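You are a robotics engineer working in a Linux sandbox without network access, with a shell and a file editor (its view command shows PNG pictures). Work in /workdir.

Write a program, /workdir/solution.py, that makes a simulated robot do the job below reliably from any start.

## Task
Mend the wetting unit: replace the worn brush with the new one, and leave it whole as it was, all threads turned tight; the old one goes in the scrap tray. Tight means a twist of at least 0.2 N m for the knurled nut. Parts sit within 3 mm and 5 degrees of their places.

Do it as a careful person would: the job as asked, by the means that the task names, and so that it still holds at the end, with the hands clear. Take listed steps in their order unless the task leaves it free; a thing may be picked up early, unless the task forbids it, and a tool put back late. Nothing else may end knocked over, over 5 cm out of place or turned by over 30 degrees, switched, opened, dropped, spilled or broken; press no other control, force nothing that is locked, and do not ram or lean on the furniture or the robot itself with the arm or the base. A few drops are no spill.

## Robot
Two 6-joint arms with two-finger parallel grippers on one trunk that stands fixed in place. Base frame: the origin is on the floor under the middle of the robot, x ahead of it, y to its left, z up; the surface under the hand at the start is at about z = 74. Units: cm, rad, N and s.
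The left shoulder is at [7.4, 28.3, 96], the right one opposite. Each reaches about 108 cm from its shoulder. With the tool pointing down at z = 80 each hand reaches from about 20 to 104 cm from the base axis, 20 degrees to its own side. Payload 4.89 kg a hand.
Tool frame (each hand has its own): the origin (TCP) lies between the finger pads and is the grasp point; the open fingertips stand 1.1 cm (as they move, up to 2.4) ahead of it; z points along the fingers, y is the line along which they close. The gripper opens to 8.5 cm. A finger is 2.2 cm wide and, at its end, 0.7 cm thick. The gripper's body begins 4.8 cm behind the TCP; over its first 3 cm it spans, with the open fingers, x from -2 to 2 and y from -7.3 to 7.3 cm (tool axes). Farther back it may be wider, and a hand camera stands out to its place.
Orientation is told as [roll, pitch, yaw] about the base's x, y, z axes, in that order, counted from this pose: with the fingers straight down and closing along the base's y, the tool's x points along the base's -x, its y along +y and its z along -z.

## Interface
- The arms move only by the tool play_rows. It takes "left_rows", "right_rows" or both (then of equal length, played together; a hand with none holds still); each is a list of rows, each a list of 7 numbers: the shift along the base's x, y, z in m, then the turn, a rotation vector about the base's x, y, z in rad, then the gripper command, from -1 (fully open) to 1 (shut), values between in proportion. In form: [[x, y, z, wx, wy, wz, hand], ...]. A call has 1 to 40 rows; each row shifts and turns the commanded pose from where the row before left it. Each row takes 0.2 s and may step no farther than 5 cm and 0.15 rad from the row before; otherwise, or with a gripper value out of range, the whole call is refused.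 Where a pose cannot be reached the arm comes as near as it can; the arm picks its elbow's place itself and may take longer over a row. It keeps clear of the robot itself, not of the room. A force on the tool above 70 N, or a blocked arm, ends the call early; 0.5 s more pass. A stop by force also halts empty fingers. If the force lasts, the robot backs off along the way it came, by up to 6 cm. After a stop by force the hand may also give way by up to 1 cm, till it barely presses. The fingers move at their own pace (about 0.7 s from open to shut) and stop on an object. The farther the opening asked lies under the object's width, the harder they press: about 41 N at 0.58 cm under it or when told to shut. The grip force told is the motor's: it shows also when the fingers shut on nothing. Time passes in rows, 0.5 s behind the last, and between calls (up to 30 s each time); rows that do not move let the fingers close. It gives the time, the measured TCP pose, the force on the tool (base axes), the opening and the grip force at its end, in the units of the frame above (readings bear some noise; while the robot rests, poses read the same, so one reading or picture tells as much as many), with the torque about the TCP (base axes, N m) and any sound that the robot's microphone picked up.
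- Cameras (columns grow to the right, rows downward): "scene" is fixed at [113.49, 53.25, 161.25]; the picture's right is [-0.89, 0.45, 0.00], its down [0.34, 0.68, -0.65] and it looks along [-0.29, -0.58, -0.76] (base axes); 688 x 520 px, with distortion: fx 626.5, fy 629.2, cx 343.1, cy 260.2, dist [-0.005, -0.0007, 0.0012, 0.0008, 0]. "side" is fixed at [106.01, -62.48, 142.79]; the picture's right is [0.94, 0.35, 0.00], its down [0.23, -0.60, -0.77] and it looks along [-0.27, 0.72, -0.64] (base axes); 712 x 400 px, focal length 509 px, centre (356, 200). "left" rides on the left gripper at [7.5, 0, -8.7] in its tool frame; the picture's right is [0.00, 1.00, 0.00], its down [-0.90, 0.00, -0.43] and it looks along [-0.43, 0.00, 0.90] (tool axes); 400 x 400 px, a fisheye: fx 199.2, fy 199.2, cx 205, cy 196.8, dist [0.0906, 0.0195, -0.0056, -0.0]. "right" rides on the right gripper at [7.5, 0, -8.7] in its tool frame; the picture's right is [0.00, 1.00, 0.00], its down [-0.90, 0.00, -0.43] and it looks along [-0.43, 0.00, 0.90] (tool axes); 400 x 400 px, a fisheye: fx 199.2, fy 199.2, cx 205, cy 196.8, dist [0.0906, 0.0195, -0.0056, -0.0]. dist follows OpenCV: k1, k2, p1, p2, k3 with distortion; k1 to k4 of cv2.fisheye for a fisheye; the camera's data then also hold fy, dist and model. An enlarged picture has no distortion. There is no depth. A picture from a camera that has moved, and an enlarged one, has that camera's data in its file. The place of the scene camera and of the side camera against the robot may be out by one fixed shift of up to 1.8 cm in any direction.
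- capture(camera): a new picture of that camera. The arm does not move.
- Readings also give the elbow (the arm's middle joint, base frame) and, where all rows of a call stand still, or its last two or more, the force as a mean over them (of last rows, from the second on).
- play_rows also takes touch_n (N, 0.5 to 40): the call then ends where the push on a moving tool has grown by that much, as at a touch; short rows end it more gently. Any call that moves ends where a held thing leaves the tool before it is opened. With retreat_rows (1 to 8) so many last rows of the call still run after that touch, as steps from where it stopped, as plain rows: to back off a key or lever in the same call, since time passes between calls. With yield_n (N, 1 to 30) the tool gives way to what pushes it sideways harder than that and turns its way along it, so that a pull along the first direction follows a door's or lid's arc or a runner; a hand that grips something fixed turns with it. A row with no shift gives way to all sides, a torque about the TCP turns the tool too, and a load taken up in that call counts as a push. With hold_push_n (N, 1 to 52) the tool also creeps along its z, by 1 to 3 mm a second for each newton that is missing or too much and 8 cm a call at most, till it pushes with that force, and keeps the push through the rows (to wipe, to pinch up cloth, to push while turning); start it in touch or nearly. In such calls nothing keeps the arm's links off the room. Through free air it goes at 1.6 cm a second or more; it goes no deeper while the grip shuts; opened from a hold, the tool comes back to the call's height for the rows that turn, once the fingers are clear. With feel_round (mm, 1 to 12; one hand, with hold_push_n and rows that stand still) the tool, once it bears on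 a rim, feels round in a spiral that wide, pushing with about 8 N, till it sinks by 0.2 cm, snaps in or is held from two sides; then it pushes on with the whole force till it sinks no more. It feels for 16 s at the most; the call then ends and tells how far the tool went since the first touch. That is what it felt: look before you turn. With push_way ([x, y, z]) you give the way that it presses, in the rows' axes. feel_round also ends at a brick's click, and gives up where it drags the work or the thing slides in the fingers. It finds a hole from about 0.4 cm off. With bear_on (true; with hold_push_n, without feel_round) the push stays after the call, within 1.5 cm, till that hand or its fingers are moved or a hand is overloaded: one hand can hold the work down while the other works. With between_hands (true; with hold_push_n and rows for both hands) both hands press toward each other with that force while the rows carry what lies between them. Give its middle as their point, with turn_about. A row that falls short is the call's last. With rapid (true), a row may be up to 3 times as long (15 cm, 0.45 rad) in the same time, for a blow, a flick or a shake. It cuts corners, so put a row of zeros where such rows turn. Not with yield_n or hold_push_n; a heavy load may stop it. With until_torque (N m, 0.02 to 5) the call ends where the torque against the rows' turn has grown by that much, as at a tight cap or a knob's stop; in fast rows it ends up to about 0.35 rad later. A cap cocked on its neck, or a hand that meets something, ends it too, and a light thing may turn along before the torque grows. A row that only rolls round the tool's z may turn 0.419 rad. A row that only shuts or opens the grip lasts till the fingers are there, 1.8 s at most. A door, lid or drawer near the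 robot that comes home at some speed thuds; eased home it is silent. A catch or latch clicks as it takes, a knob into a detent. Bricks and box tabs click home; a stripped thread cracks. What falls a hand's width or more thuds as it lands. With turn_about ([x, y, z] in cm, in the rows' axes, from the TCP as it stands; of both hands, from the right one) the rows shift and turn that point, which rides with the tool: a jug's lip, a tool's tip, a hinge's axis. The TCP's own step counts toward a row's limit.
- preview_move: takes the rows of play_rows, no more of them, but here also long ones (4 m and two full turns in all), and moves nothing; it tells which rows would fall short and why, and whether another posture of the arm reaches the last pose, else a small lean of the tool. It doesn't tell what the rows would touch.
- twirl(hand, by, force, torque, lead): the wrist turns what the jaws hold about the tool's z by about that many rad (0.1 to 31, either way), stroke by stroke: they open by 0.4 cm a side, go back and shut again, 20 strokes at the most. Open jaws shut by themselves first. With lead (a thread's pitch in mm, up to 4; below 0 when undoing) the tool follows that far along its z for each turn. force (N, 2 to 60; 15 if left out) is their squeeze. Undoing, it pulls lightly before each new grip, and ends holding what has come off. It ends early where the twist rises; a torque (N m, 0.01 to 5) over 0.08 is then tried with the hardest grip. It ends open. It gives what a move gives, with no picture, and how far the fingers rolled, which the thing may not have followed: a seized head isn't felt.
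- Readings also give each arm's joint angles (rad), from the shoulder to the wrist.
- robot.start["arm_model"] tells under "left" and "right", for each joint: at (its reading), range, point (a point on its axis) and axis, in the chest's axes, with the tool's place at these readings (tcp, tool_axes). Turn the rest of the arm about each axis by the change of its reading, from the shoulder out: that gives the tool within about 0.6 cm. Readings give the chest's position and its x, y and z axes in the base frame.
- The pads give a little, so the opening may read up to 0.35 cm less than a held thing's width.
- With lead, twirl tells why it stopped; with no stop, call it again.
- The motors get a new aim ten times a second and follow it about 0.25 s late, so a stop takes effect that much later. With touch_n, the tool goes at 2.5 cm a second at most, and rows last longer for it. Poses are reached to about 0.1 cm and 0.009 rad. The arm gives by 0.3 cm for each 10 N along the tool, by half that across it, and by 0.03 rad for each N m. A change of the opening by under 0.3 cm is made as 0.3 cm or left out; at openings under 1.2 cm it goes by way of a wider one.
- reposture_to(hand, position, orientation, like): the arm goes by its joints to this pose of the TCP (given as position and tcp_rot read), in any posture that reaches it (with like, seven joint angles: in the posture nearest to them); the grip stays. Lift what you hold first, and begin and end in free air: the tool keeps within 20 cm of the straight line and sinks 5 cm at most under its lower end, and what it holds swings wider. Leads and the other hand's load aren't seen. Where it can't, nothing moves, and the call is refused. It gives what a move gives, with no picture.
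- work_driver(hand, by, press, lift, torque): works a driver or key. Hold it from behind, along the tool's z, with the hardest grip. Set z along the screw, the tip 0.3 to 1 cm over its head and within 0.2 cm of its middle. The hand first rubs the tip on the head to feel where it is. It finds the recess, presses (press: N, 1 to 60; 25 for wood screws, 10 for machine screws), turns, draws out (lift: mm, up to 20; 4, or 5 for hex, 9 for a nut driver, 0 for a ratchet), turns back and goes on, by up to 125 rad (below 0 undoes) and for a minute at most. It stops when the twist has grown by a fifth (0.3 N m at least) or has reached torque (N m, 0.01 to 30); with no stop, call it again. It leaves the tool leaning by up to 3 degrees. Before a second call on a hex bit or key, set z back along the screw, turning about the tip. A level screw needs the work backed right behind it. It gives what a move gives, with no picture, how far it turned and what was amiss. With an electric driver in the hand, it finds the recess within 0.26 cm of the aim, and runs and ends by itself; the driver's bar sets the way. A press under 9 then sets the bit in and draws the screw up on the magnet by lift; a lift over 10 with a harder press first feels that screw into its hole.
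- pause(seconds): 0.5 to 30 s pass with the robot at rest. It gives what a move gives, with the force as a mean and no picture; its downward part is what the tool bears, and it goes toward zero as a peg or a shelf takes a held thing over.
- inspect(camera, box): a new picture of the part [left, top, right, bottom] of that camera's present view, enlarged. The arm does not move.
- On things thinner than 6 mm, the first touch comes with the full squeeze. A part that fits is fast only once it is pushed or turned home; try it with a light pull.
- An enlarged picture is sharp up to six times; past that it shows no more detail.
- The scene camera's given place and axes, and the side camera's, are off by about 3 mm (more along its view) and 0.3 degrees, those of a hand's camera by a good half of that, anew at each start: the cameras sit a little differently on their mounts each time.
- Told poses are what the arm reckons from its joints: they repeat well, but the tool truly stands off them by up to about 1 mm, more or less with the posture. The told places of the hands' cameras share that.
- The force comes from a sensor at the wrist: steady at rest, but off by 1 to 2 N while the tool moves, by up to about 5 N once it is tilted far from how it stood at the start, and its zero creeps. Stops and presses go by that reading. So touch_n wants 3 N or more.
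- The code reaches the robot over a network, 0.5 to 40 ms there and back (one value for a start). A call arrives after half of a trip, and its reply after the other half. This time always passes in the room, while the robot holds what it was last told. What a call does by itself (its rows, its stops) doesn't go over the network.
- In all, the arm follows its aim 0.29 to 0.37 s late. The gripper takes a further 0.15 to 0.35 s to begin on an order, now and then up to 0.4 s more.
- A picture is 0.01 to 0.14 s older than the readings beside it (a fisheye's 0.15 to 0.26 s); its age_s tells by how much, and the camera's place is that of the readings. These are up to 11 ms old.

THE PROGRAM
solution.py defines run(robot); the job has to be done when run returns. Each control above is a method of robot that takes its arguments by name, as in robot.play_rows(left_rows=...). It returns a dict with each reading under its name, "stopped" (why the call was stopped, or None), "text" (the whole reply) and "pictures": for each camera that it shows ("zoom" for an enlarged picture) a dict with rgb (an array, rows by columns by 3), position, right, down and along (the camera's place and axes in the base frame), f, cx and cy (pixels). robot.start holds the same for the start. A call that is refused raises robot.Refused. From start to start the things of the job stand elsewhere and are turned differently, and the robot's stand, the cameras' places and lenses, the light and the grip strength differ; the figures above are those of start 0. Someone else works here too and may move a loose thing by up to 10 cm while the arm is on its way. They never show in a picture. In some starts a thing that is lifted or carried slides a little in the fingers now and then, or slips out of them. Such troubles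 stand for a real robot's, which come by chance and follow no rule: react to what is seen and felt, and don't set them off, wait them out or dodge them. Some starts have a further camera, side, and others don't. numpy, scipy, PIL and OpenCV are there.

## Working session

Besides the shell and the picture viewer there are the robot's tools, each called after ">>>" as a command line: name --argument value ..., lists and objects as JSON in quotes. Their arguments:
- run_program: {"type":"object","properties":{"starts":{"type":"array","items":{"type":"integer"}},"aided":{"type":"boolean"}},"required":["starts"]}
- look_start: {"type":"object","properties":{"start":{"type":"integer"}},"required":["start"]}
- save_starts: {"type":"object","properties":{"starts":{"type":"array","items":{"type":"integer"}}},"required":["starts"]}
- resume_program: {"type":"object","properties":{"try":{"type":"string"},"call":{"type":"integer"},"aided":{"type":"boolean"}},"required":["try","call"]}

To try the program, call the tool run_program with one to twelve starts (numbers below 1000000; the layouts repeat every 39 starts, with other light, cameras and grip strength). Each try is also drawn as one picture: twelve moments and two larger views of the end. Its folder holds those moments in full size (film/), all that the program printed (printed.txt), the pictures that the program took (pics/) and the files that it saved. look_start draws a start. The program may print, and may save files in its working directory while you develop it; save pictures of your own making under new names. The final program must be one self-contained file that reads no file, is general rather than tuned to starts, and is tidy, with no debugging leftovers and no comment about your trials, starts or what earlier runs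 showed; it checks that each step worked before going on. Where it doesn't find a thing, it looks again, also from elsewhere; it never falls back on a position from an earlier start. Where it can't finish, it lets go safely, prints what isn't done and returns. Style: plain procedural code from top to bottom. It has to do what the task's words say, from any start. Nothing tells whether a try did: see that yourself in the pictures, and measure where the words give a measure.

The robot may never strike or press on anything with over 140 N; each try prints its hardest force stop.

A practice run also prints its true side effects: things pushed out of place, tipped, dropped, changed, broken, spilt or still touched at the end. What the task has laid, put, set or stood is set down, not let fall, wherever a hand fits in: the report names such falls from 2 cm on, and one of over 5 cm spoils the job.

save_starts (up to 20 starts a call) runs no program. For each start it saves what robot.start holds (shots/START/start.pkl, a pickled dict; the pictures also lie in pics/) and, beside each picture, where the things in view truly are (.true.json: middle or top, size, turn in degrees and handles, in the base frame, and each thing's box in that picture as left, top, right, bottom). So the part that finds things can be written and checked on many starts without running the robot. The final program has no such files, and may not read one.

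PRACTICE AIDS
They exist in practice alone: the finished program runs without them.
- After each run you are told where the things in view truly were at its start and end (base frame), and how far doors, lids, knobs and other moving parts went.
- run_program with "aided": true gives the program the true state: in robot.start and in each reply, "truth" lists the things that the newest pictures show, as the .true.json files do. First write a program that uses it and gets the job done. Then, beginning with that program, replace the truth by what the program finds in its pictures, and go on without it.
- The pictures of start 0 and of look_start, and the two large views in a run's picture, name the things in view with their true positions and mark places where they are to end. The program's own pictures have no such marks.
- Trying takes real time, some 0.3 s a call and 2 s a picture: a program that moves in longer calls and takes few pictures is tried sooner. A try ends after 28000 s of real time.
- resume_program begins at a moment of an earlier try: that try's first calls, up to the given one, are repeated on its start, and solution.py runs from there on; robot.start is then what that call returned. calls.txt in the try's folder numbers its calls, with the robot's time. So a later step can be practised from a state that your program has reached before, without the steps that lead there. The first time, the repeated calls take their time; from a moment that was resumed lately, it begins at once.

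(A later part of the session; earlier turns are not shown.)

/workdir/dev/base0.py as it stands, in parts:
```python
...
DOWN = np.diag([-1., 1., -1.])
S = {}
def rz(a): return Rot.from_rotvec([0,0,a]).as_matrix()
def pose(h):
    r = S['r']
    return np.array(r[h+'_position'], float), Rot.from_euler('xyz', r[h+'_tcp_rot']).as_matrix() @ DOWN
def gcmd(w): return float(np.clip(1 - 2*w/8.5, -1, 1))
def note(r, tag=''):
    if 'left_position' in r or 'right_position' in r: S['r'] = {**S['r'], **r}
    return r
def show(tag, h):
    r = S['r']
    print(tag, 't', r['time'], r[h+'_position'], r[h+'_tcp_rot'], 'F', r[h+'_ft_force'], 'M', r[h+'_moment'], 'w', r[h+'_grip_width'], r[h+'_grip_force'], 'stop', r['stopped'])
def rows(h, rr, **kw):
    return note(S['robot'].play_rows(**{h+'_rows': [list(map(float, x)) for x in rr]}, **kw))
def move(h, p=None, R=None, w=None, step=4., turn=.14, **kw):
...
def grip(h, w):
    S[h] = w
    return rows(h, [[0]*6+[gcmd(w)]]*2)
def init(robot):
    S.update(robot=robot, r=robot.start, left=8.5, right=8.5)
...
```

```bash
cd /workdir; cut -c1-400 runs/003_start0/printed.txt | grep -v '^left_\|^chest' | head -90; ls runs/003_start0/pics/*.png
cat > mont.py <<'EOF'
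import sys
from PIL import Image, ImageDraw
import os
out, cols, w = sys.argv[1], int(sys.argv[2]), int(sys.argv[3]); fs = sys.argv[4:]
ims=[Image.open(f).convert('RGB') for f in fs]
ims=[im.resize((w,int(im.height*w/im.width)),Image.LANCZOS) for im in ims]
h=max(im.height for im in ims)
W=Image.new('RGB',(cols*w,h*((len(ims)+cols-1)//cols)))
for i,im in enumerate(ims):
    ImageDraw.Draw(im).text((3,3),'/'.join(fs[i].split('/')[-3:]).replace('pics/',''),fill=(255,0,255))
    W.paste(im,((i%cols)*w,(i//cols)*h))
W.save(out)
EOF
python3 mont.py pics/m.png 3 560 $(ls runs/003_start0/pics/*.png | grep -v 000_)
```

```text
up t 1.5 [55.63, -22.24, 107.97] [0.0, 0.0, 0.0] F [-0.4, 0.2, -0.1] M [-0.02, -0.05, -0.01] w 8.53 0.0 stop None
over t 3.8 [78.95, -5.79, 107.98] [-0.002, 0.0, 0.0] F [-0.3, -0.3, 0.1] M [0.04, -0.04, -0.02] w 8.53 0.1 stop None
time: 3.8
right_position: [78.95, -5.79, 107.98]
right_tcp_rot: [-0.002, 0.0, 0.0]
right_ft_force: [-0.3, -0.3, 0.1]
right_moment: [0.04, -0.04, -0.02]
right_grip_width: 8.53
right_grip_force: 0.1
right_joint angles: [0.295, 0.855, 0.0, 0.503, 1.356, 1.571, 0.295]
right_elbow: [36.49, -32.01, 123.9]
right joints allow a turn about the tool's z of: [2.618, -3.316]
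['stopped', 'text', 'time', 'left_position', 'left_tcp_rot', 'left_ft_force', 'left_moment', 'left_grip_width', 'left_grip_force', 'left_joint angles', 'left_elbow', 'right_position', 'right_tcp_rot', 'right_ft_force', 'right_moment', 'right_grip_width', 'right_grip_force', 'right_joint angles', 'right_elbow', "right joints allow a turn about the tool's z of", 'chest position', 'chest axes', 'trut
look t 5.4 [79.05, -0.04, 92.05] [0.0, 0.0, 0.0] F [0.1, 0.1, 0.4] M [0.01, 0.01, 0.0] w 8.53 0.1 stop None
taken ['stopped', 'text', 'taken', 'truth', 'pictures']
1.75 times; it has an f, cx and cy of its own (400, 400, 3)
look t 6.7 [78.96, -5.82, 86.0] [0.002, 0.0, 0.0] F [0.5, 0.5, 0.1] M [-0.06, 0.08, 0.01] w 8.53 0.1 stop None
3.86 times; it has an f, cx and cy of its own
down t 8.6 [79.12, -5.46, 81.86] [0.021, -0.007, 0.004] F [-3.0, 6.3, 21.5] M [0.58, 0.1, 0.05] w 4.76 6.9 stop None
grip t 10.2 [79.11, -5.94, 82.16] [-0.002, 0.0, 0.003] F [-1.3, 0.1, 3.3] M [0.0, 0.06, 0.0] w 0.0 28.6 stop stopped in row 1 (right hand): the force on the tool passed its limit at 70 N (the readings are from after the stop); the commanded pose is now the measured one
time: 10.2
right_position: [79.11, -5.94, 82.16]
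right_tcp_rot: [-0.002, 0.0, 0.003]
right_ft_force: [-1.3, 0.1, 3.3]
right_mean force: [-4.98, 1.21, 26.31]
right_moment: [0.0, 0.06, 0.0]
right_grip_width: 0.0
right_grip_force: 28.6
right_joint angles: [0.293, 0.934, 0.0, 1.028, 1.962, 1.573, 0.291]
right_elbow: [38.51, -31.4, 121.3]
right joints allow a turn about the tool's z of: [2.618, -3.316]
stops so far: 1, the hardest at 70 N
stopped in row 1 (right hand): the force on the tool passed its limit at 70 N (the readings are from after the stop); the commanded pose is now the measured one
time: 12.4
right_position: [79.11, -5.94, 82.16]
right_tcp_rot: [-0.002, -0.002, 0.001]
right_ft_force: [0.0, 0.2, 0.1]
right_mean force: [-0.11, 0.17, 0.68]
right_moment: [-0.02, 0.0, 0.0]
right_grip_width: 0.0
right_grip_force: 28.9
right_joint angles: [0.293, 0.934, 0.0, 1.03, 1.963, 1.573, 0.291]
right_elbow: [38.51, -31.4, 121.3]
stops so far: 1, the hardest at 70 N
fingers rolled: 0.0
strokes: 0
stopped: the jaws are shut, and hold nothing
[{'name': 'new brush', 'centre': [93.3, -18.3, 76.3], 'size': [7.8, 3.0, 4.7], 'yaw': 49.0, 'tilt': 0, 'foot_top_z': [74.0, 78.7]}, {'name': 'clamp plate', 'centre': [79.0, 0.0, 77.5], 'size': [14.4, 4.8, 1.0], 'yaw': 90.0, 'tilt': 0, 'foot_top_z': [77.0, 78.0]}, {'name': 'knurled nut', 'centre': [79.0, -5.8, 78.9], 'size': [2.7, 2.7, 1.7], 'yaw': 90.0, 'tilt': 0, 'foot_top_z': [78.0, 79.7]}, {'na
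time: 14.6
right_position: [79.11, -5.94, 82.16]
right_tcp_rot: [-0.002, -0.002, 0.001]
right_ft_force: [-0.1, 0.1, 0.2]
right_mean force: [-0.04, 0.16, 0.18]
right_moment: [-0.01, -0.03, 0.0]
right_grip_width: 0.0
right_grip_force: 28.6
right_joint angles: [0.293, 0.934, 0.0, 1.03, 1.963, 1.573, 0.291]
right_elbow: [38.51, -31.4, 121.3]
stops so far: 1, the hardest at 70 N
fingers rolled: 0.0
strokes: 0
stopped: the jaws are shut, and hold nothing
[{'name': 'new brush', 'centre': [93.3, -18.3, 76.3], 'size': [7.8, 3.0, 4.7], 'yaw': 49.0, 'tilt': 0, 'foot_top_z': [74.0, 78.7]}, {'name': 'clamp plate', 'centre': [79.0, 0.0, 77.5], 'size': [14.4, 4.8, 1.0], 'yaw': 90.0, 'tilt': 0, 'foot_top_z': [77.0, 78.0]}, {'name': 'knurled nut', 'centre': [79.0, -5.8, 78.9], 'size': [2.7, 2.7, 1.7], 'yaw': 90.0, 'tilt': 0, 'foot_top_z': [78.0, 79.7]}, {'na
[{'name': 'new brush', 'centre': [93.3, -18.3, 76.3], 'size': [7.8, 3.0, 4.7], 'yaw': 49.0, 'tilt': 0, 'foot_top_z': [74.0, 78.7]}, {'name': 'clamp plate', 'centre': [79.0, 0.0, 77.5], 'size': [14.4, 4.8, 1.0], 'yaw': 90.0, 'tilt': 0, 'foot_top_z': [77.0, 78.0]}, {'name': 'knurled nut', 'centre': [79.0, -5.8, 78.9], 'size': [2.7, 2.7, 1.7], 'yaw': 90.0, 'tilt': 0, 'foot_top_z': [78.0, 79.7]}, {'na
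runs/003_start0/pics/000_left.png
runs/003_start0/pics/000_right.png
runs/003_start0/pics/000_scene.png
runs/003_start0/pics/000_side.png
runs/003_start0/pics/005_right.png
runs/003_start0/pics/006_zoom.png
runs/003_start0/pics/008_right.png
runs/003_start0/pics/009_zoom.png
runs/003_start0/pics/011_right.png
runs/003_start0/pics/012_zoom.png
runs/003_start0/pics/014_zoom.png
runs/003_start0/pics/015_zoom.png
runs/003_start0/pics/018_zoom.png
runs/003_start0/pics/020_zoom.png
runs/003_start0/pics/021_zoom.png
```

View /workdir/pics/m.png

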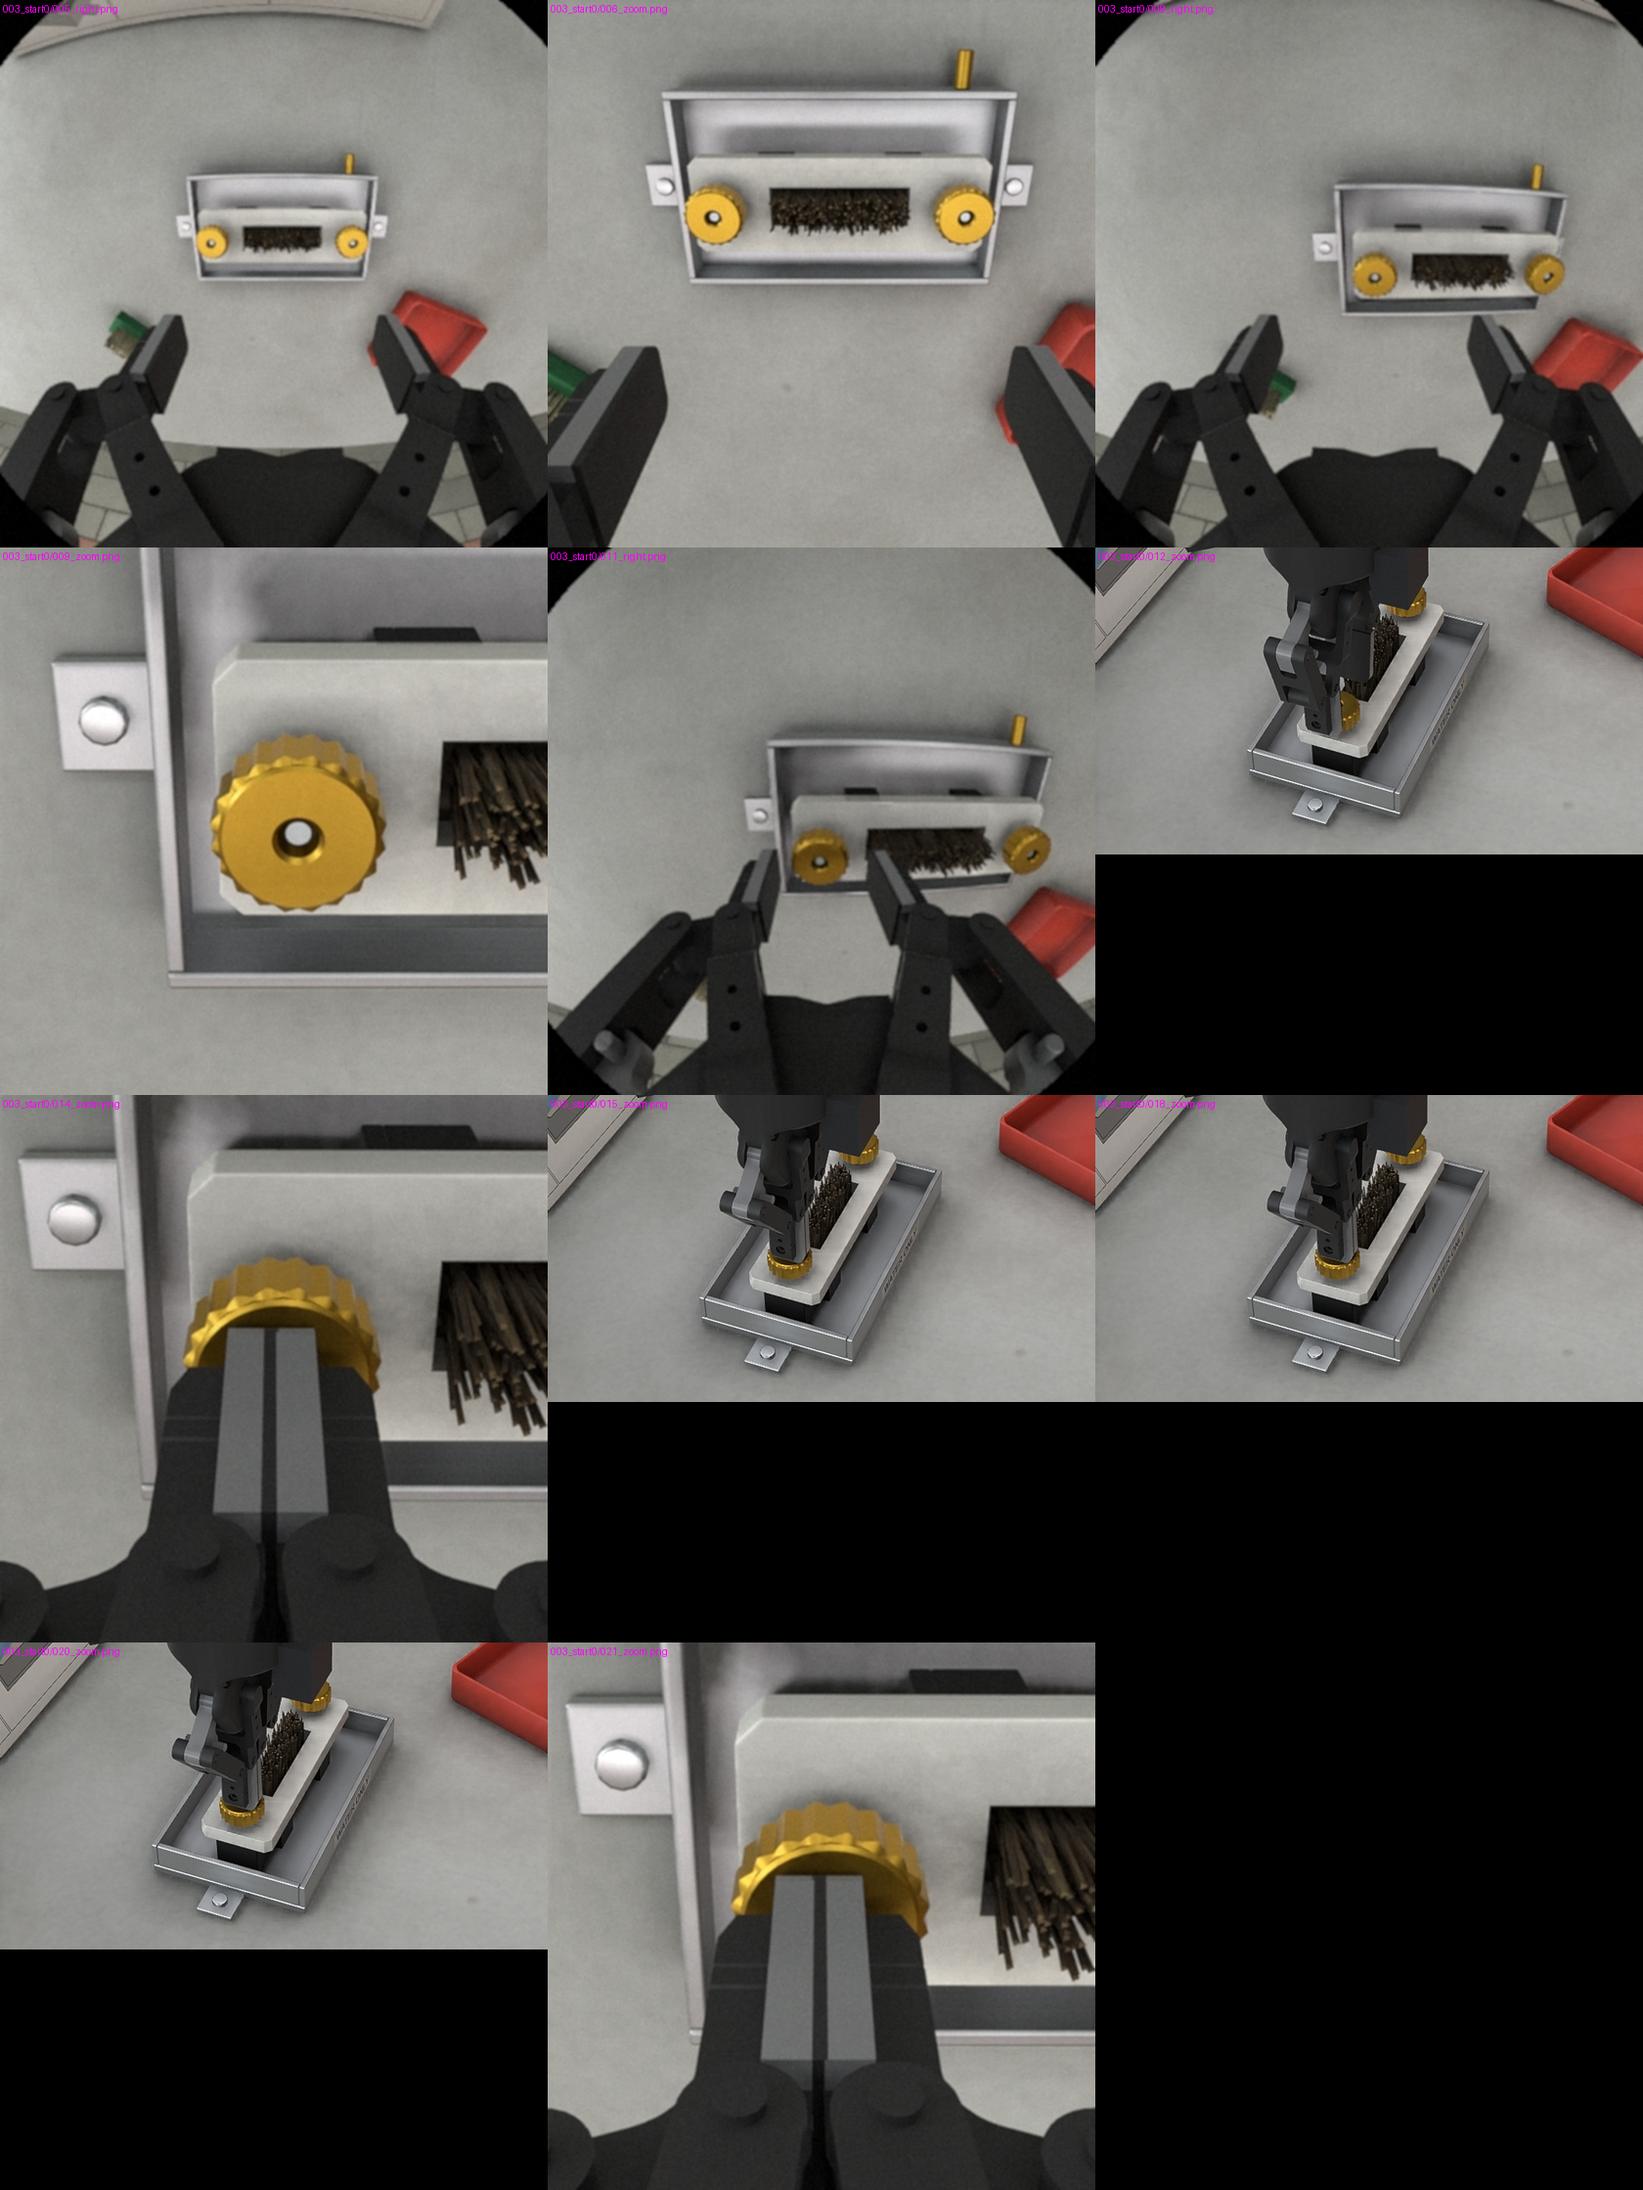

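```bash
cd /workdir; cat >> dev/base0.py <<'EOF'
def extra(r):
    return [l for l in r['text'].split('\n') if not l.startswith(('left_','right_','chest','time'))]
def tr(r, name):
    return [(t['centre'], t['yaw'], t['tilt']) for t in r.get('truth',[]) if t['name']==name and 'centre' in t]
EOF
cat dev/base0.py > solution.py; cat >> solution.py <<'EOF'
def run(robot):
    init(robot); h='right'
    p,_=pose(h)
    move(h,[p[0],p[1],108]); 
    r=move(h,[79,-5.8,108]); 
    move(h,[79,-5.8,84],w=3.6); show('look',h)
    move(h,[79,-5.8,80.7],step=1,touch_n=5); show('down',h)
    move(h,[79,-5.8,80.7],step=1); show('down',h)
    r=grip(h,0); show('grip',h)
    r=robot.inspect(camera=h, box=[160,195,250,285])
    robot.inspect(camera='side', box=[300,215,360,265])
    for i in range(10):
        r=note(robot.twirl(hand=h, by=-6.28, force=40, lead=-1.0)); show('tw',h); print(extra(r), [k for k in r if not k.startswith(('left','right'))])
        print(tr(r,'knurled nut'))
        if r['stopped'] or r[h+'_grip_force']>5: break
    r=robot.inspect(camera='side', box=[300,215,360,265]); print(tr(r,'knurled nut'))
    r=robot.inspect(camera=h, box=[160,195,250,285])
EOF
```

```text
(no output)
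```

>>> run_program --starts '[0]' --aided true

```text
start 0: the program ran to its end; ended at 47 s after 11 calls; force stops 0; side effects: brush nut is still touched; picture: runs/004_start0/film.png
truly, at the start (base frame, cm): new brush middle [93.3, -18.3, 76.3], turned 49.0 degrees; clamp plate middle [79.0, 0.0, 77.5], turned 90.0 degrees; knurled nut middle [79.0, -5.8, 78.9], turned 90.0 degrees; knurled nut middle [79.0, 5.8, 78.9], turned 90.0 degrees; worn brush middle [79.0, 0.0, 77.5], turned 90.0 degrees; scrap tray top [93.2, 18.6, 74.4], turned 69.0 degrees; leaflet middle [49.7, -7.6, 87.3], turned 89.0 degrees; scrap tray middle [93.2, 18.6, 75.5], turned 69.0 degrees
truly, at the end (base frame, cm): new brush middle [93.3, -18.3, 76.3], turned 49.0 degrees; clamp plate middle [79.0, 0.0, 77.5], turned 90.0 degrees; knurled nut middle [79.0, -5.8, 78.9], turned -100.0 degrees; knurled nut middle [79.0, 5.8, 78.9], turned 90.0 degrees; worn brush middle [79.0, -0.1, 77.5], turned 90.0 degrees; scrap tray top [93.2, 18.6, 74.4], turned 69.0 degrees; leaflet middle [49.7, -7.6, 87.3], turned 89.0 degrees; scrap tray middle [93.2, 18.6, 75.5], turned 69.0 degrees
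look t 5.6 [79.06, -5.79, 84.06] [-0.002, 0.002, 0.0] F [-0.4, 0.2, 0.2] M [-0.02, -0.06, 0.0] w 3.6 0.1 stop None
down t 7.5 [79.03, -5.83, 81.61] [0.0, 0.002, 0.0] F [-0.4, -0.2, 1.9] M [0.07, 0.0, 0.01] w 3.6 0.3 stop stopped in row 4 (right hand): the force on the tool changed by as much as was asked; the commanded pose now lies on the row's line, as far along as the tool got
down t 8.4 [79.05, -5.74, 81.54] [0.011, -0.002, 0.002] F [-1.5, -1.0, 15.3] M [0.37, 0.04, 0.05] w 3.64 2.1 stop None
grip t 10.0 [79.1, -5.79, 81.51] [0.007, -0.003, 0.001] F [0.0, -0.3, 14.8] M [0.09, 0.0, 0.0] w 2.72 40.6 stop None
tw t 47.3 [78.92, -5.82, 82.21] [0.01, 0.002, -0.168] F [0.0, 0.1, 0.4] M [-0.02, 0.02, 0.0] w 0.0 29.4 stop the grip shut on nothing
['fingers rolled: -2.967', 'strokes: 2', 'stopped: the grip shut on nothing'] ['stopped', 'text', 'time', 'chest position', 'chest axes', 'fingers rolled', 'strokes', 'truth', 'pictures']
[([79.0, -5.8, 78.9], -100.0, 0), ([79.0, 5.8, 78.9], 90.0, 0)]
[([79.0, -5.8, 78.9], -100.0, 0), ([79.0, 5.8, 78.9], 90.0, 0)]
```

```bash
cd /workdir; cat dev/base0.py > solution.py; cat >> solution.py <<'EOF'
def run(robot):
    init(robot); h='right'
    p,_=pose(h)
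    move(h,[p[0],p[1],108]); 
    r=move(h,[79,-5.8,108]); 
    R=rz(-np.pi/2)@DOWN
    move(h,[79,-5.8,84],R,w=4); show('look',h)
    move(h,[79,-5.8,80.9],R,step=1,touch_n=5); show('down',h)
    r=grip(h,0); show('grip',h); print(r['right_joint angles'], r["right joints allow a turn about the tool's z of"])
    r=robot.inspect(camera=h, box=[160,195,250,285])
    robot.inspect(camera='side', box=[300,215,360,265])
    for i in range(8):
        r=rows(h,[[0,0,0,0,0,np.pi/16,1]]*2); show('turn',h)
        if i==3: 
            r=robot.inspect(camera=h, box=[170,195,270,295]); print(tr(r,'knurled nut'))
    r=robot.inspect(camera='side', box=[300,215,360,265]); print(tr(r,'knurled nut'))
    for i in range(10):
        r=note(robot.twirl(hand=h, by=-6.28, force=20, lead=-1.0)); show('tw',h); print(extra(r))
        print(tr(r,'knurled nut'))
        if r['stopped'] or r[h+'_grip_force']>5: break
    r=robot.inspect(camera='side', box=[300,215,360,265]); print(tr(r,'knurled nut'))
    r=robot.inspect(camera=h, box=[160,195,250,285])
EOF
```

```text
(no output)
```

>>> run_program --starts '[0]' --aided true

```text
start 0: the program ran to its end; ended at 124 s after 21 calls; force stops 0; side effects: brush nut is still touched; picture: runs/005_start0/film.png
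truly, at the start (base frame, cm): new brush middle [93.3, -18.3, 76.3], turned 49.0 degrees; clamp plate middle [79.0, 0.0, 77.5], turned 90.0 degrees; knurled nut middle [79.0, -5.8, 78.9], turned 90.0 degrees; knurled nut middle [79.0, 5.8, 78.9], turned 90.0 degrees; worn brush middle [79.0, 0.0, 77.5], turned 90.0 degrees; scrap tray top [93.2, 18.6, 74.4], turned 69.0 degrees; leaflet middle [49.7, -7.6, 87.3], turned 89.0 degrees; scrap tray middle [93.2, 18.6, 75.5], turned 69.0 degrees
truly, at the end (base frame, cm): new brush middle [93.3, -18.3, 76.3], turned 49.0 degrees; clamp plate middle [79.0, 0.0, 77.5], turned 90.0 degrees; knurled nut middle [79.0, -5.8, 79.1], turned 40.0 degrees; knurled nut middle [79.0, 5.8, 78.9], turned 92.0 degrees; worn brush middle [79.0, -0.1, 77.5], turned 90.0 degrees; scrap tray top [93.2, 18.6, 74.4], turned 69.0 degrees; leaflet middle [49.7, -7.6, 87.3], turned 89.0 degrees; scrap tray middle [93.2, 18.6, 75.5], turned 69.0 degrees
look t 6.8 [79.08, -5.81, 84.03] [0.0, 0.0, -1.569] F [-0.4, 0.3, 0.2] M [-0.03, -0.05, 0.01] w 3.94 0.1 stop None
down t 8.7 [78.91, -5.81, 80.89] [0.0, 0.0, -1.574] F [0.0, 0.1, 0.8] M [0.01, 0.0, 0.0] w 3.94 0.1 stop None
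grip t 10.3 [78.98, -5.78, 80.93] [0.002, 0.0, -1.574] F [2.3, 0.5, 0.7] M [-0.01, -0.06, 0.01] w 2.72 40.9 stop None
[0.295, 0.944, 0.0, 1.04, 1.986, 1.573, 1.871] [1.047, -4.887]
turn t 11.4 [78.98, -5.78, 80.94] [0.002, 0.0, -1.177] F [5.4, 1.3, 0.9] M [0.04, -0.01, -0.04] w 2.72 40.7 stop None
turn t 12.5 [78.99, -5.78, 80.94] [0.002, -0.002, -0.787] F [4.8, 2.2, 0.3] M [-0.06, -0.04, -0.02] w 2.72 40.9 stop None
turn t 13.5 [79.0, -5.77, 80.95] [0.004, -0.003, -0.389] F [5.0, 2.0, 0.0] M [-0.04, 0.0, -0.01] w 2.72 41.1 stop None
turn t 14.6 [79.0, -5.76, 80.95] [0.003, -0.003, -0.002] F [4.4, 1.4, 0.2] M [-0.07, -0.15, -0.01] w 2.72 41.2 stop None
[([79.0, -5.8, 78.9], -180.0, 0), ([79.0, 5.8, 78.9], 90.0, 0)]
turn t 15.7 [78.99, -5.76, 80.96] [0.004, -0.009, 0.393] F [4.3, 1.4, 1.6] M [-0.01, -0.04, -0.03] w 2.72 40.7 stop None
turn t 16.7 [78.99, -5.74, 80.97] [0.002, -0.005, 0.787] F [4.3, 0.7, 1.5] M [0.2, 0.0, -0.03] w 2.72 40.9 stop None
turn t 17.8 [78.99, -5.74, 80.97] [0.002, -0.004, 1.183] F [2.1, 2.8, 2.1] M [-0.09, -0.07, -0.02] w 2.72 40.9 stop None
turn t 18.8 [78.98, -5.73, 80.98] [0.002, -0.003, 1.571] F [2.1, 2.1, 2.3] M [0.01, -0.01, -0.03] w 2.72 40.8 stop None
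[([79.0, -5.8, 78.9], -90.0, 0), ([79.0, 5.8, 78.9], 90.0, 0)]
tw t 88.2 [79.02, -5.8, 81.18] [-0.005, -0.003, -1.11] F [0.2, 0.0, 0.1] M [0.0, 0.02, 0.01] w 8.53 0.0 stop None
['fingers rolled: -4.346', 'strokes: 4']
[([79.0, -5.8, 79.0], 165.0, 0), ([79.0, 5.8, 78.9], 92.0, 0)]
tw t 123.9 [78.96, -5.74, 82.35] [0.003, 0.01, -0.241] F [0.2, -0.1, 0.7] M [0.01, -0.02, 0.02] w 0.0 33.4 stop the grip shut on nothing
['fingers rolled: -4.014', 'strokes: 2', 'stopped: the grip shut on nothing']
[([79.0, -5.8, 79.1], 40.0, 0), ([79.0, 5.8, 78.9], 92.0, 0)]
[([79.0, -5.8, 79.1], 40.0, 0), ([79.0, 5.8, 78.9], 92.0, 0)]
```

```bash
cd /workdir; cat dev/base0.py > solution.py; cat >> solution.py <<'EOF'
def run(robot):
    init(robot); h='right'
    p,_=pose(h)
    move(h,[p[0],p[1],108]); 
    r=move(h,[79,-5.8,108]); 
    R=rz(-np.pi/2)@DOWN
    move(h,[79,-5.8,84],R,w=3.6); show('look',h)
    z=80.9
    for i in range(30):
        move(h,[79,-5.8,z],R,step=1); 
        r=grip(h,0); show('grip',h)
        r=rows(h,[[0,0,.0005/8,0,0,np.pi/8,1]]*8); show('turn',h)
        z+=.05
        r=rows(h,[[0,0,.001,0,0,0,1]]*2); show('pull',h); print(i, tr(r,'knurled nut'), extra(r))
        if r[h+'_ft_force'][2]>-1.5: break
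        rows(h,[[0,0,-.002,0,0,0,1]]+[[0,0,0,0,0,0,gcmd(3.6)]]+[[0,0,.008,0,0,0,gcmd(3.6)]]*2+[[0,0,0,0,0,-np.pi/8,gcmd(3.6)]]*8); S[h]=3.6
    r=robot.inspect(camera='side', box=[300,215,360,265]); print(tr(r,'knurled nut'))
    r=robot.inspect(camera=h, box=[160,195,250,285])
EOF
python3 mont.py pics/m.png 3 400 $(ls runs/005_start0/pics/*.png | grep -v 000_)
```

```text
(no output)
```

>>> run_program --starts '[0]' --aided true

```text
start 0: the program ran to its end; ended at 125 s after 69 calls; force stops 0; side effects: brush nut is still touched; picture: runs/006_start0/film.png
truly, at the start (base frame, cm): new brush middle [93.3, -18.3, 76.3], turned 49.0 degrees; clamp plate middle [79.0, 0.0, 77.5], turned 90.0 degrees; knurled nut middle [79.0, -5.8, 78.9], turned 90.0 degrees; knurled nut middle [79.0, 5.8, 78.9], turned 90.0 degrees; worn brush middle [79.0, 0.0, 77.5], turned 90.0 degrees; scrap tray top [93.2, 18.6, 74.4], turned 69.0 degrees; leaflet middle [49.7, -7.6, 87.3], turned 89.0 degrees; scrap tray middle [93.2, 18.6, 75.5], turned 69.0 degrees
truly, at the end (base frame, cm): new brush middle [93.3, -18.3, 76.3], turned 49.0 degrees; clamp plate middle [79.0, 0.0, 77.5], turned 90.0 degrees; knurled nut middle [79.0, -5.8, 79.7], turned -90.0 degrees; knurled nut middle [79.0, 5.8, 78.9], turned 90.0 degrees; worn brush middle [79.0, 0.1, 77.5], turned 90.0 degrees; scrap tray top [93.2, 18.6, 74.4], turned 69.0 degrees; leaflet middle [49.7, -7.6, 87.3], turned 89.0 degrees; scrap tray middle [93.2, 18.6, 75.5], turned 69.0 degrees
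, -5.8, 81.32] [0.002, 0.002, -1.567] F [-1.4, 0.2, 0.6] M [-0.02, 0.01, 0.01] w 2.72 40.6 stop None
turn t 86.7 [79.0, -5.79, 81.36] [0.002, 0.002, 1.571] F [0.1, 0.3, 0.4] M [0.0, -0.02, -0.02] w 2.72 41.0 stop None
pull t 87.7 [79.0, -5.79, 81.36] [0.002, 0.002, 1.571] F [0.6, 0.1, -4.8] M [0.04, -0.02, 0.01] w 2.72 40.9 stop None
8 [([79.0, -5.8, 79.3], -90.0, 0), ([79.0, 5.8, 78.9], 90.0, 0)] ["right joints allow a turn about the tool's z of: [4.189, -1.745]"]
grip t 93.7 [78.98, -5.82, 81.32] [0.005, -0.005, -1.562] F [0.2, -0.8, 0.8] M [0.03, -0.02, 0.02] w 2.72 40.6 stop None
turn t 95.9 [79.0, -5.72, 81.36] [0.004, -0.004, 1.576] F [-0.5, -0.2, 0.9] M [0.06, -0.06, -0.03] w 2.72 40.5 stop None
pull t 97.0 [79.0, -5.72, 81.36] [0.004, -0.004, 1.576] F [0.4, 0.1, -4.9] M [0.05, -0.03, 0.02] w 2.72 40.6 stop None
9 [([79.0, -5.8, 79.4], 90.0, 0), ([79.0, 5.8, 78.9], 90.0, 0)] ["right joints allow a turn about the tool's z of: [4.189, -1.745]"]
grip t 103.3 [78.98, -5.81, 81.38] [0.0, 0.0, -1.564] F [-1.1, 0.0, 0.3] M [0.0, 0.03, 0.0] w 2.72 40.5 stop None
turn t 105.6 [78.98, -5.78, 81.43] [0.0, 0.0, 1.578] F [-0.2, 0.2, 0.2] M [-0.01, -0.01, -0.02] w 2.72 40.9 stop None
pull t 106.6 [78.98, -5.78, 81.43] [0.0, 0.0, 1.578] F [0.3, 0.0, -4.6] M [0.03, -0.04, 0.01] w 2.72 40.7 stop None
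10 [([79.0, -5.8, 79.4], -90.0, 0), ([79.0, 5.8, 78.9], 90.0, 0)] ["right joints allow a turn about the tool's z of: [4.189, -1.745]"]
grip t 112.6 [78.99, -5.75, 81.41] [-0.002, -0.002, -1.573] F [-2.5, 0.4, 0.4] M [-0.07, 0.05, 0.0] w 2.72 40.7 stop None
turn t 114.8 [78.98, -5.81, 81.46] [0.0, 0.005, 1.575] F [-2.6, -2.5, 0.9] M [0.04, 0.0, -0.03] w 2.72 41.1 stop None
pull t 115.9 [78.98, -5.81, 81.46] [0.0, 0.005, 1.575] F [-2.1, -1.9, -3.0] M [0.02, -0.1, -0.02] w 2.72 40.8 stop None
11 [([79.0, -5.8, 79.5], 90.0, 0), ([79.0, 5.8, 78.9], 90.0, 0)] ["right joints allow a turn about the tool's z of: [4.189, -1.745]"]
grip t 122.0 [78.99, -5.83, 81.54] [-0.002, 0.001, -1.571] F [-1.3, 0.2, 1.0] M [-0.02, -0.03, 0.01] w 2.72 40.8 stop None
turn t 124.3 [78.98, -5.8, 81.65] [0.002, 0.002, 1.573] F [-0.1, 0.3, 0.3] M [-0.04, -0.01, 0.0] w 2.72 40.9 stop None
pull t 125.3 [78.98, -5.8, 81.8] [0.002, 0.0, 1.569] F [-0.3, 0.6, -0.7] M [-0.09, -0.04, -0.01] w 2.72 41.1 stop None
12 [([79.0, -5.8, 79.7], -90.0, 0), ([79.0, 5.8, 78.9], 90.0, 0)] ["right joints allow a turn about the tool's z of: [4.189, -1.745]"]
[([79.0, -5.8, 79.7], -90.0, 0), ([79.0, 5.8, 78.9], 90.0, 0)]
```

View /workdir/pics/m.png

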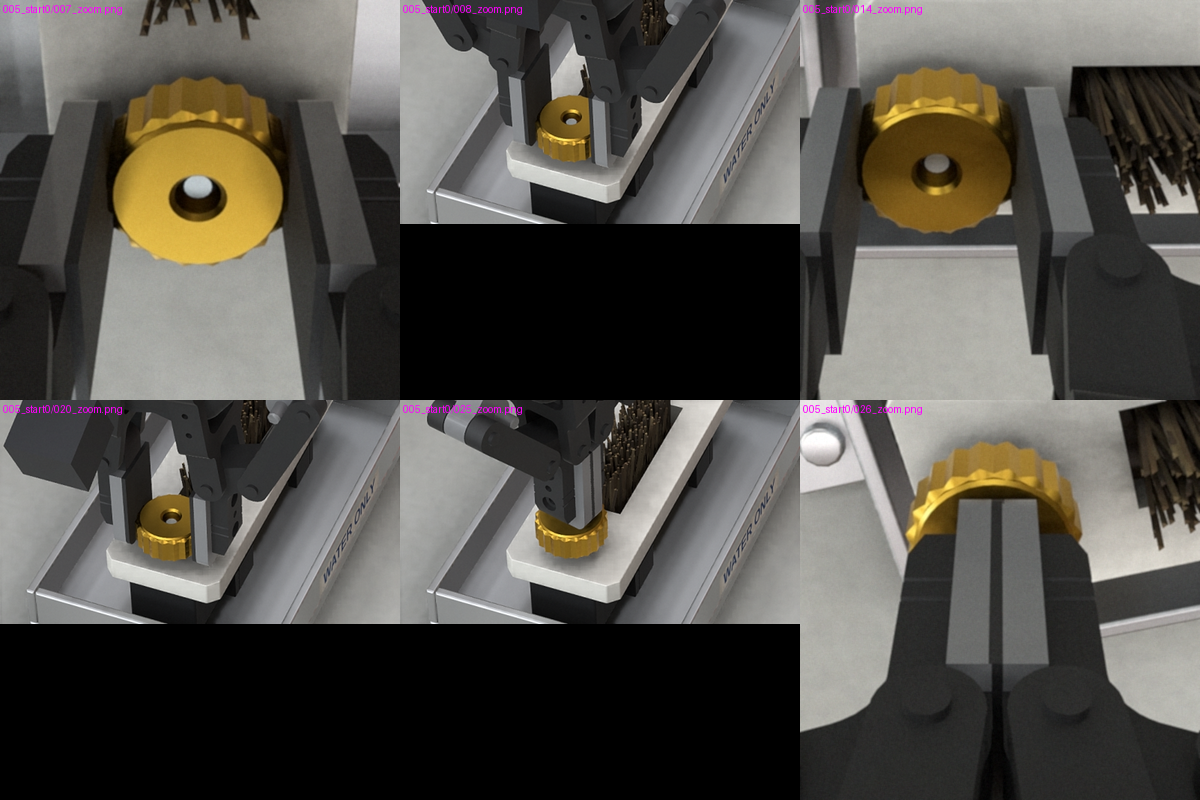

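```bash
cd /workdir; cat dev/base0.py > solution.py; cat >> solution.py <<'EOF'
def project(pic, P):
    d = np.atleast_2d(P) - pic['position']
    x, y, z = d@pic['right'], d@pic['down'], d@pic['along']
    if pic.get('model')=='fisheye':
        r=np.hypot(x,y)+1e-9; t=np.arctan2(r,z); k=pic['dist']
        s=t*(1+k[0]*t**2+k[1]*t**4+k[2]*t**6+k[3]*t**8)/r
    else: s=1/z
    return np.stack([pic['cx']+pic['f']*x*s, pic['cy']+pic.get('fy',pic['f'])*y*s],1)
def zoom(cam, P, rad):
    pic = dict(S['robot'].start['pictures'][cam])
    if cam in ('left','right'):
        p,R=pose(cam); pic.update(position=p+R@[7.5,0,-8.7], right=R@[0,1,0], down=R@[-.9027,0,-.4304], along=R@[-.4304,0,.9027])
    a=np.linspace(0,6.28,16); uv=project(pic, np.array(P)+rad*np.stack([np.cos(a),np.sin(a),0*a],1))
    H,W=pic['rgb'].shape[:2]
    b=np.clip([*uv.min(0),*uv.max(0)],0,[W,H,W,H])
    return S['robot'].inspect(camera=cam, box=[int(x) for x in b])
def go(h,p,R=None,**kw):
    move(h,p,R,**kw); return move(h,p,R)
def run(robot):
    init(robot); h='right'
    p,_=pose(h)
    move(h,[p[0],p[1],108]); 
    r=move(h,[79,-5.8,108]); 
    R=rz(-np.pi/2)@DOWN; R2=rz(np.pi/2)@DOWN
    spots={-5.8:[76,-15], 5.8:[83,-15]}
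    for y in (-5.8,5.8):
        move(h,[79,y,84],R,w=3.6); zoom(h,[79,y,79.7],2)
        z=80.8
        for i in range(30):
            move(h,[79,y,z],R,step=1); 
            r=rows(h,[[0]*6+[1]]+[[0,0,.0005/8,0,0,np.pi/8,1]]*8+[[0,0,.001,0,0,0,1]]*2); S[h]=0
            z+=.05
            if i>9: show('pull %d'%i,h)
            if r[h+'_ft_force'][2]>-1.5: break
            rows(h,[[0,0,-.002,0,0,0,1]]+[[0,0,0,0,0,0,gcmd(3.6)]]+[[0,0,.008,0,0,0,gcmd(3.6)]]*2+[[0,0,0,0,0,-np.pi/8,gcmd(3.6)]]*8); S[h]=3.6
        move(h,[79,y,84],step=1); zoom('side',[79,y,80],4); zoom(h,[79,y,81],3)
        move(h,None,DOWN); move(h,[*spots[y],84],R); move(h,[*spots[y],78]); move(h,[*spots[y],76],touch_n=3,step=.2); show('set',h)
        grip(h,3.8); move(h,[*spots[y],84]); print(tr(zoom(h,[*spots[y],75],3),'knurled nut'))
    zoom('side',[76,-15,75],3)
    go(h,[79,0,88],R,w=7); zoom(h,[79,0,78],9)
    go(h,[79,5.8,84],R); zoom(h,[79,5.8,78],2); zoom('side',[79,-5.8,78],3)
    go(h,[79,0,84],R)
    move(h,[79,0,78.9],R,touch_n=5); show('plate',h); grip(h,0); show('plate',h); zoom(h,[79,0,78],9);zoom('side',[79,0,78],9)
    move(h,[79,0,83.5],R,step=.5,touch_n=10); show('lift',h); robot.capture(camera=h); zoom(h,[79,0,82],8)
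    move(h,[79,-28,83.5],R); move(h,[79,-28,77],R); move(h,[79,-28,75],R,touch_n=3,step=.2); show('set',h); grip(h,7); move(h,[79,-28,88]); print(tr(zoom(h,[79,-28,75],9),'clamp plate'))
    go(h,[79,0,88],R,w=5); zoom(h,[79,0,78],9); zoom('side',[79,0,77],9); zoom('scene',[79,0,77],9)
    move(h,[79,0,78.0],R,touch_n=5); show('old',h); grip(h,0); show('old',h); zoom(h,[79,0,78],7)
    move(h,[79,0,84],R,step=.5,touch_n=10); show('lift',h); zoom(h,[79,0,83],6)
    zoom('side',[79,0,77],8); zoom('scene',[79,0,77],8)
    move(h,[90,-33,84],R); move(h,[90,-33,78],R); move(h,[90,-33,76],R,touch_n=3,step=.2); show('set',h); grip(h,6); move(h,[90,-33,88]); zoom(h,[90,-33,76],6)
    go(h,[79,-7.5,88],R,w=8.5); zoom(h,[79,0,77],8)
    go(h,[83,0,86],DOWN); zoom(h,[79,0,77],8); zoom(h,[79,-4,77],4); zoom(h,[79,4,77],4)
    go(h,[75,0,84],DOWN); zoom(h,[79,0,77],8); zoom(h,[79,-4,77],4)
EOF
```

```text
(no output)
```

>>> run_program --starts '[0]' --aided true

```text
start 0: the program ran to its end; ended at 285 s after 155 calls; force stops 0; side effects: none; picture: runs/007_start0/film.png
truly, at the start (base frame, cm): new brush middle [93.3, -18.3, 76.3], turned 49.0 degrees; clamp plate middle [79.0, 0.0, 77.5], turned 90.0 degrees; knurled nut middle [79.0, -5.8, 78.9], turned 90.0 degrees; knurled nut middle [79.0, 5.8, 78.9], turned 90.0 degrees; worn brush middle [79.0, 0.0, 77.5], turned 90.0 degrees; scrap tray top [93.2, 18.6, 74.4], turned 69.0 degrees; leaflet middle [49.7, -7.6, 87.3], turned 89.0 degrees; scrap tray middle [93.2, 18.6, 75.5], turned 69.0 degrees
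truly, at the end (base frame, cm): new brush middle [93.3, -18.3, 76.3], turned 49.0 degrees; clamp plate middle [79.0, -28.0, 74.5], turned 90.0 degrees; knurled nut middle [76.0, -15.1, 74.8], turned 91.0 degrees; knurled nut middle [83.0, -14.9, 74.8], turned 90.0 degrees; worn brush middle [90.0, -33.0, 76.3], turned 90.0 degrees; scrap tray top [93.2, 18.6, 74.4], turned 69.0 degrees; leaflet middle [49.7, -7.6, 87.3], turned 89.0 degrees; scrap tray middle [93.2, 18.6, 75.5], turned 69.0 degrees
.72 41.3 stop None
pull 12 t 105.6 [79.01, -5.79, 81.64] [0.006, 0.005, 1.574] F [-0.6, -1.7, -0.9] M [-0.1, 0.01, -0.02] w 2.72 40.8 stop None
set t 116.2 [76.01, -15.0, 76.82] [0.002, -0.005, -1.567] F [-0.3, 0.3, 1.0] M [-0.03, -0.03, -0.01] w 2.72 41.1 stop stopped in row 8 (right hand): the force on the tool changed by as much as was asked; the commanded pose now lies on the row's line, as far along as the tool got
[([76.0, -15.1, 74.8], 91.0, 0), ([79.0, 5.8, 78.9], 90.0, 0)]
pull 10 t 204.0 [78.99, 5.82, 81.38] [0.0, -0.005, 1.574] F [0.2, 0.1, -4.4] M [0.0, -0.01, -0.01] w 2.72 40.4 stop None
pull 11 t 211.8 [78.99, 5.78, 81.5] [0.002, 0.003, 1.571] F [-2.3, -1.8, -2.3] M [-0.02, -0.1, -0.02] w 2.72 40.4 stop None
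pull 12 t 219.3 [79.0, 5.82, 81.7] [-0.002, -0.002, 1.571] F [0.2, 0.2, -0.6] M [-0.04, 0.02, 0.0] w 2.72 40.9 stop None
set t 230.1 [83.02, -14.98, 76.77] [0.002, 0.007, -1.569] F [0.4, 0.0, 1.4] M [0.01, 0.06, 0.01] w 2.72 40.7 stop stopped in row 9 (right hand): the force on the tool changed by as much as was asked; the commanded pose now lies on the row's line, as far along as the tool got
[([76.0, -15.1, 74.8], 91.0, 0), ([83.0, -14.9, 74.8], 90.0, 0)]
plate t 241.8 [78.99, -0.01, 78.97] [-0.004, 0.0, -1.569] F [-0.2, -0.3, 0.5] M [0.04, -0.02, 0.01] w 7.0 0.1 stop None
plate t 243.8 [78.99, -0.02, 79.0] [0.0, -0.002, -1.573] F [-0.4, -0.5, 4.1] M [-0.16, 0.09, -0.04] w 4.79 40.5 stop None
lift t 246.6 [79.01, -0.04, 83.41] [0.0, -0.002, -1.573] F [-0.3, 0.2, -0.8] M [-0.01, -0.04, -0.01] w 4.79 40.7 stop None
set t 251.6 [79.03, -28.02, 76.17] [-0.003, -0.002, -1.572] F [-0.3, -0.2, 1.4] M [0.03, -0.02, 0.0] w 4.79 40.4 stop stopped in row 7 (right hand): the force on the tool changed by as much as was asked; the commanded pose now lies on the row's line, as far along as the tool got
[([79.0, -28.0, 74.5], 90.0, 0)]
old t 262.0 [79.0, -0.08, 77.96] [0.0, 0.002, -1.572] F [-0.2, 0.2, 0.6] M [-0.02, -0.02, 0.0] w 5.0 0.1 stop None
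old t 263.7 [79.0, -0.08, 77.96] [0.0, 0.004, -1.571] F [0.0, 0.1, 0.5] M [0.0, 0.02, 0.01] w 2.99 41.1 stop None
lift t 267.0 [79.0, 0.11, 83.89] [-0.003, -0.005, -1.571] F [-0.1, 0.0, -0.8] M [0.02, -0.02, 0.0] w 2.99 40.8 stop None
set t 272.8 [89.96, -33.04, 76.76] [0.002, 0.002, -1.569] F [0.0, -0.1, 1.5] M [0.07, 0.02, -0.01] w 2.99 41.5 stop stopped in row 9 (right hand): the force on the tool changed by as much as was asked; the commanded pose now lies on the row's line, as far along as the tool got
```

```bash
cd /workdir; F=($(ls runs/007_start0/pics/*.png | grep -v 000_)); echo ${#F[@]}; python3 mont.py pics/m.png 4 400 ${F[@]:0:4} ${F[@]:8:12};  python3 mont.py pics/m2.png 4 400 ${F[@]:20:20}
```

```text
31
```

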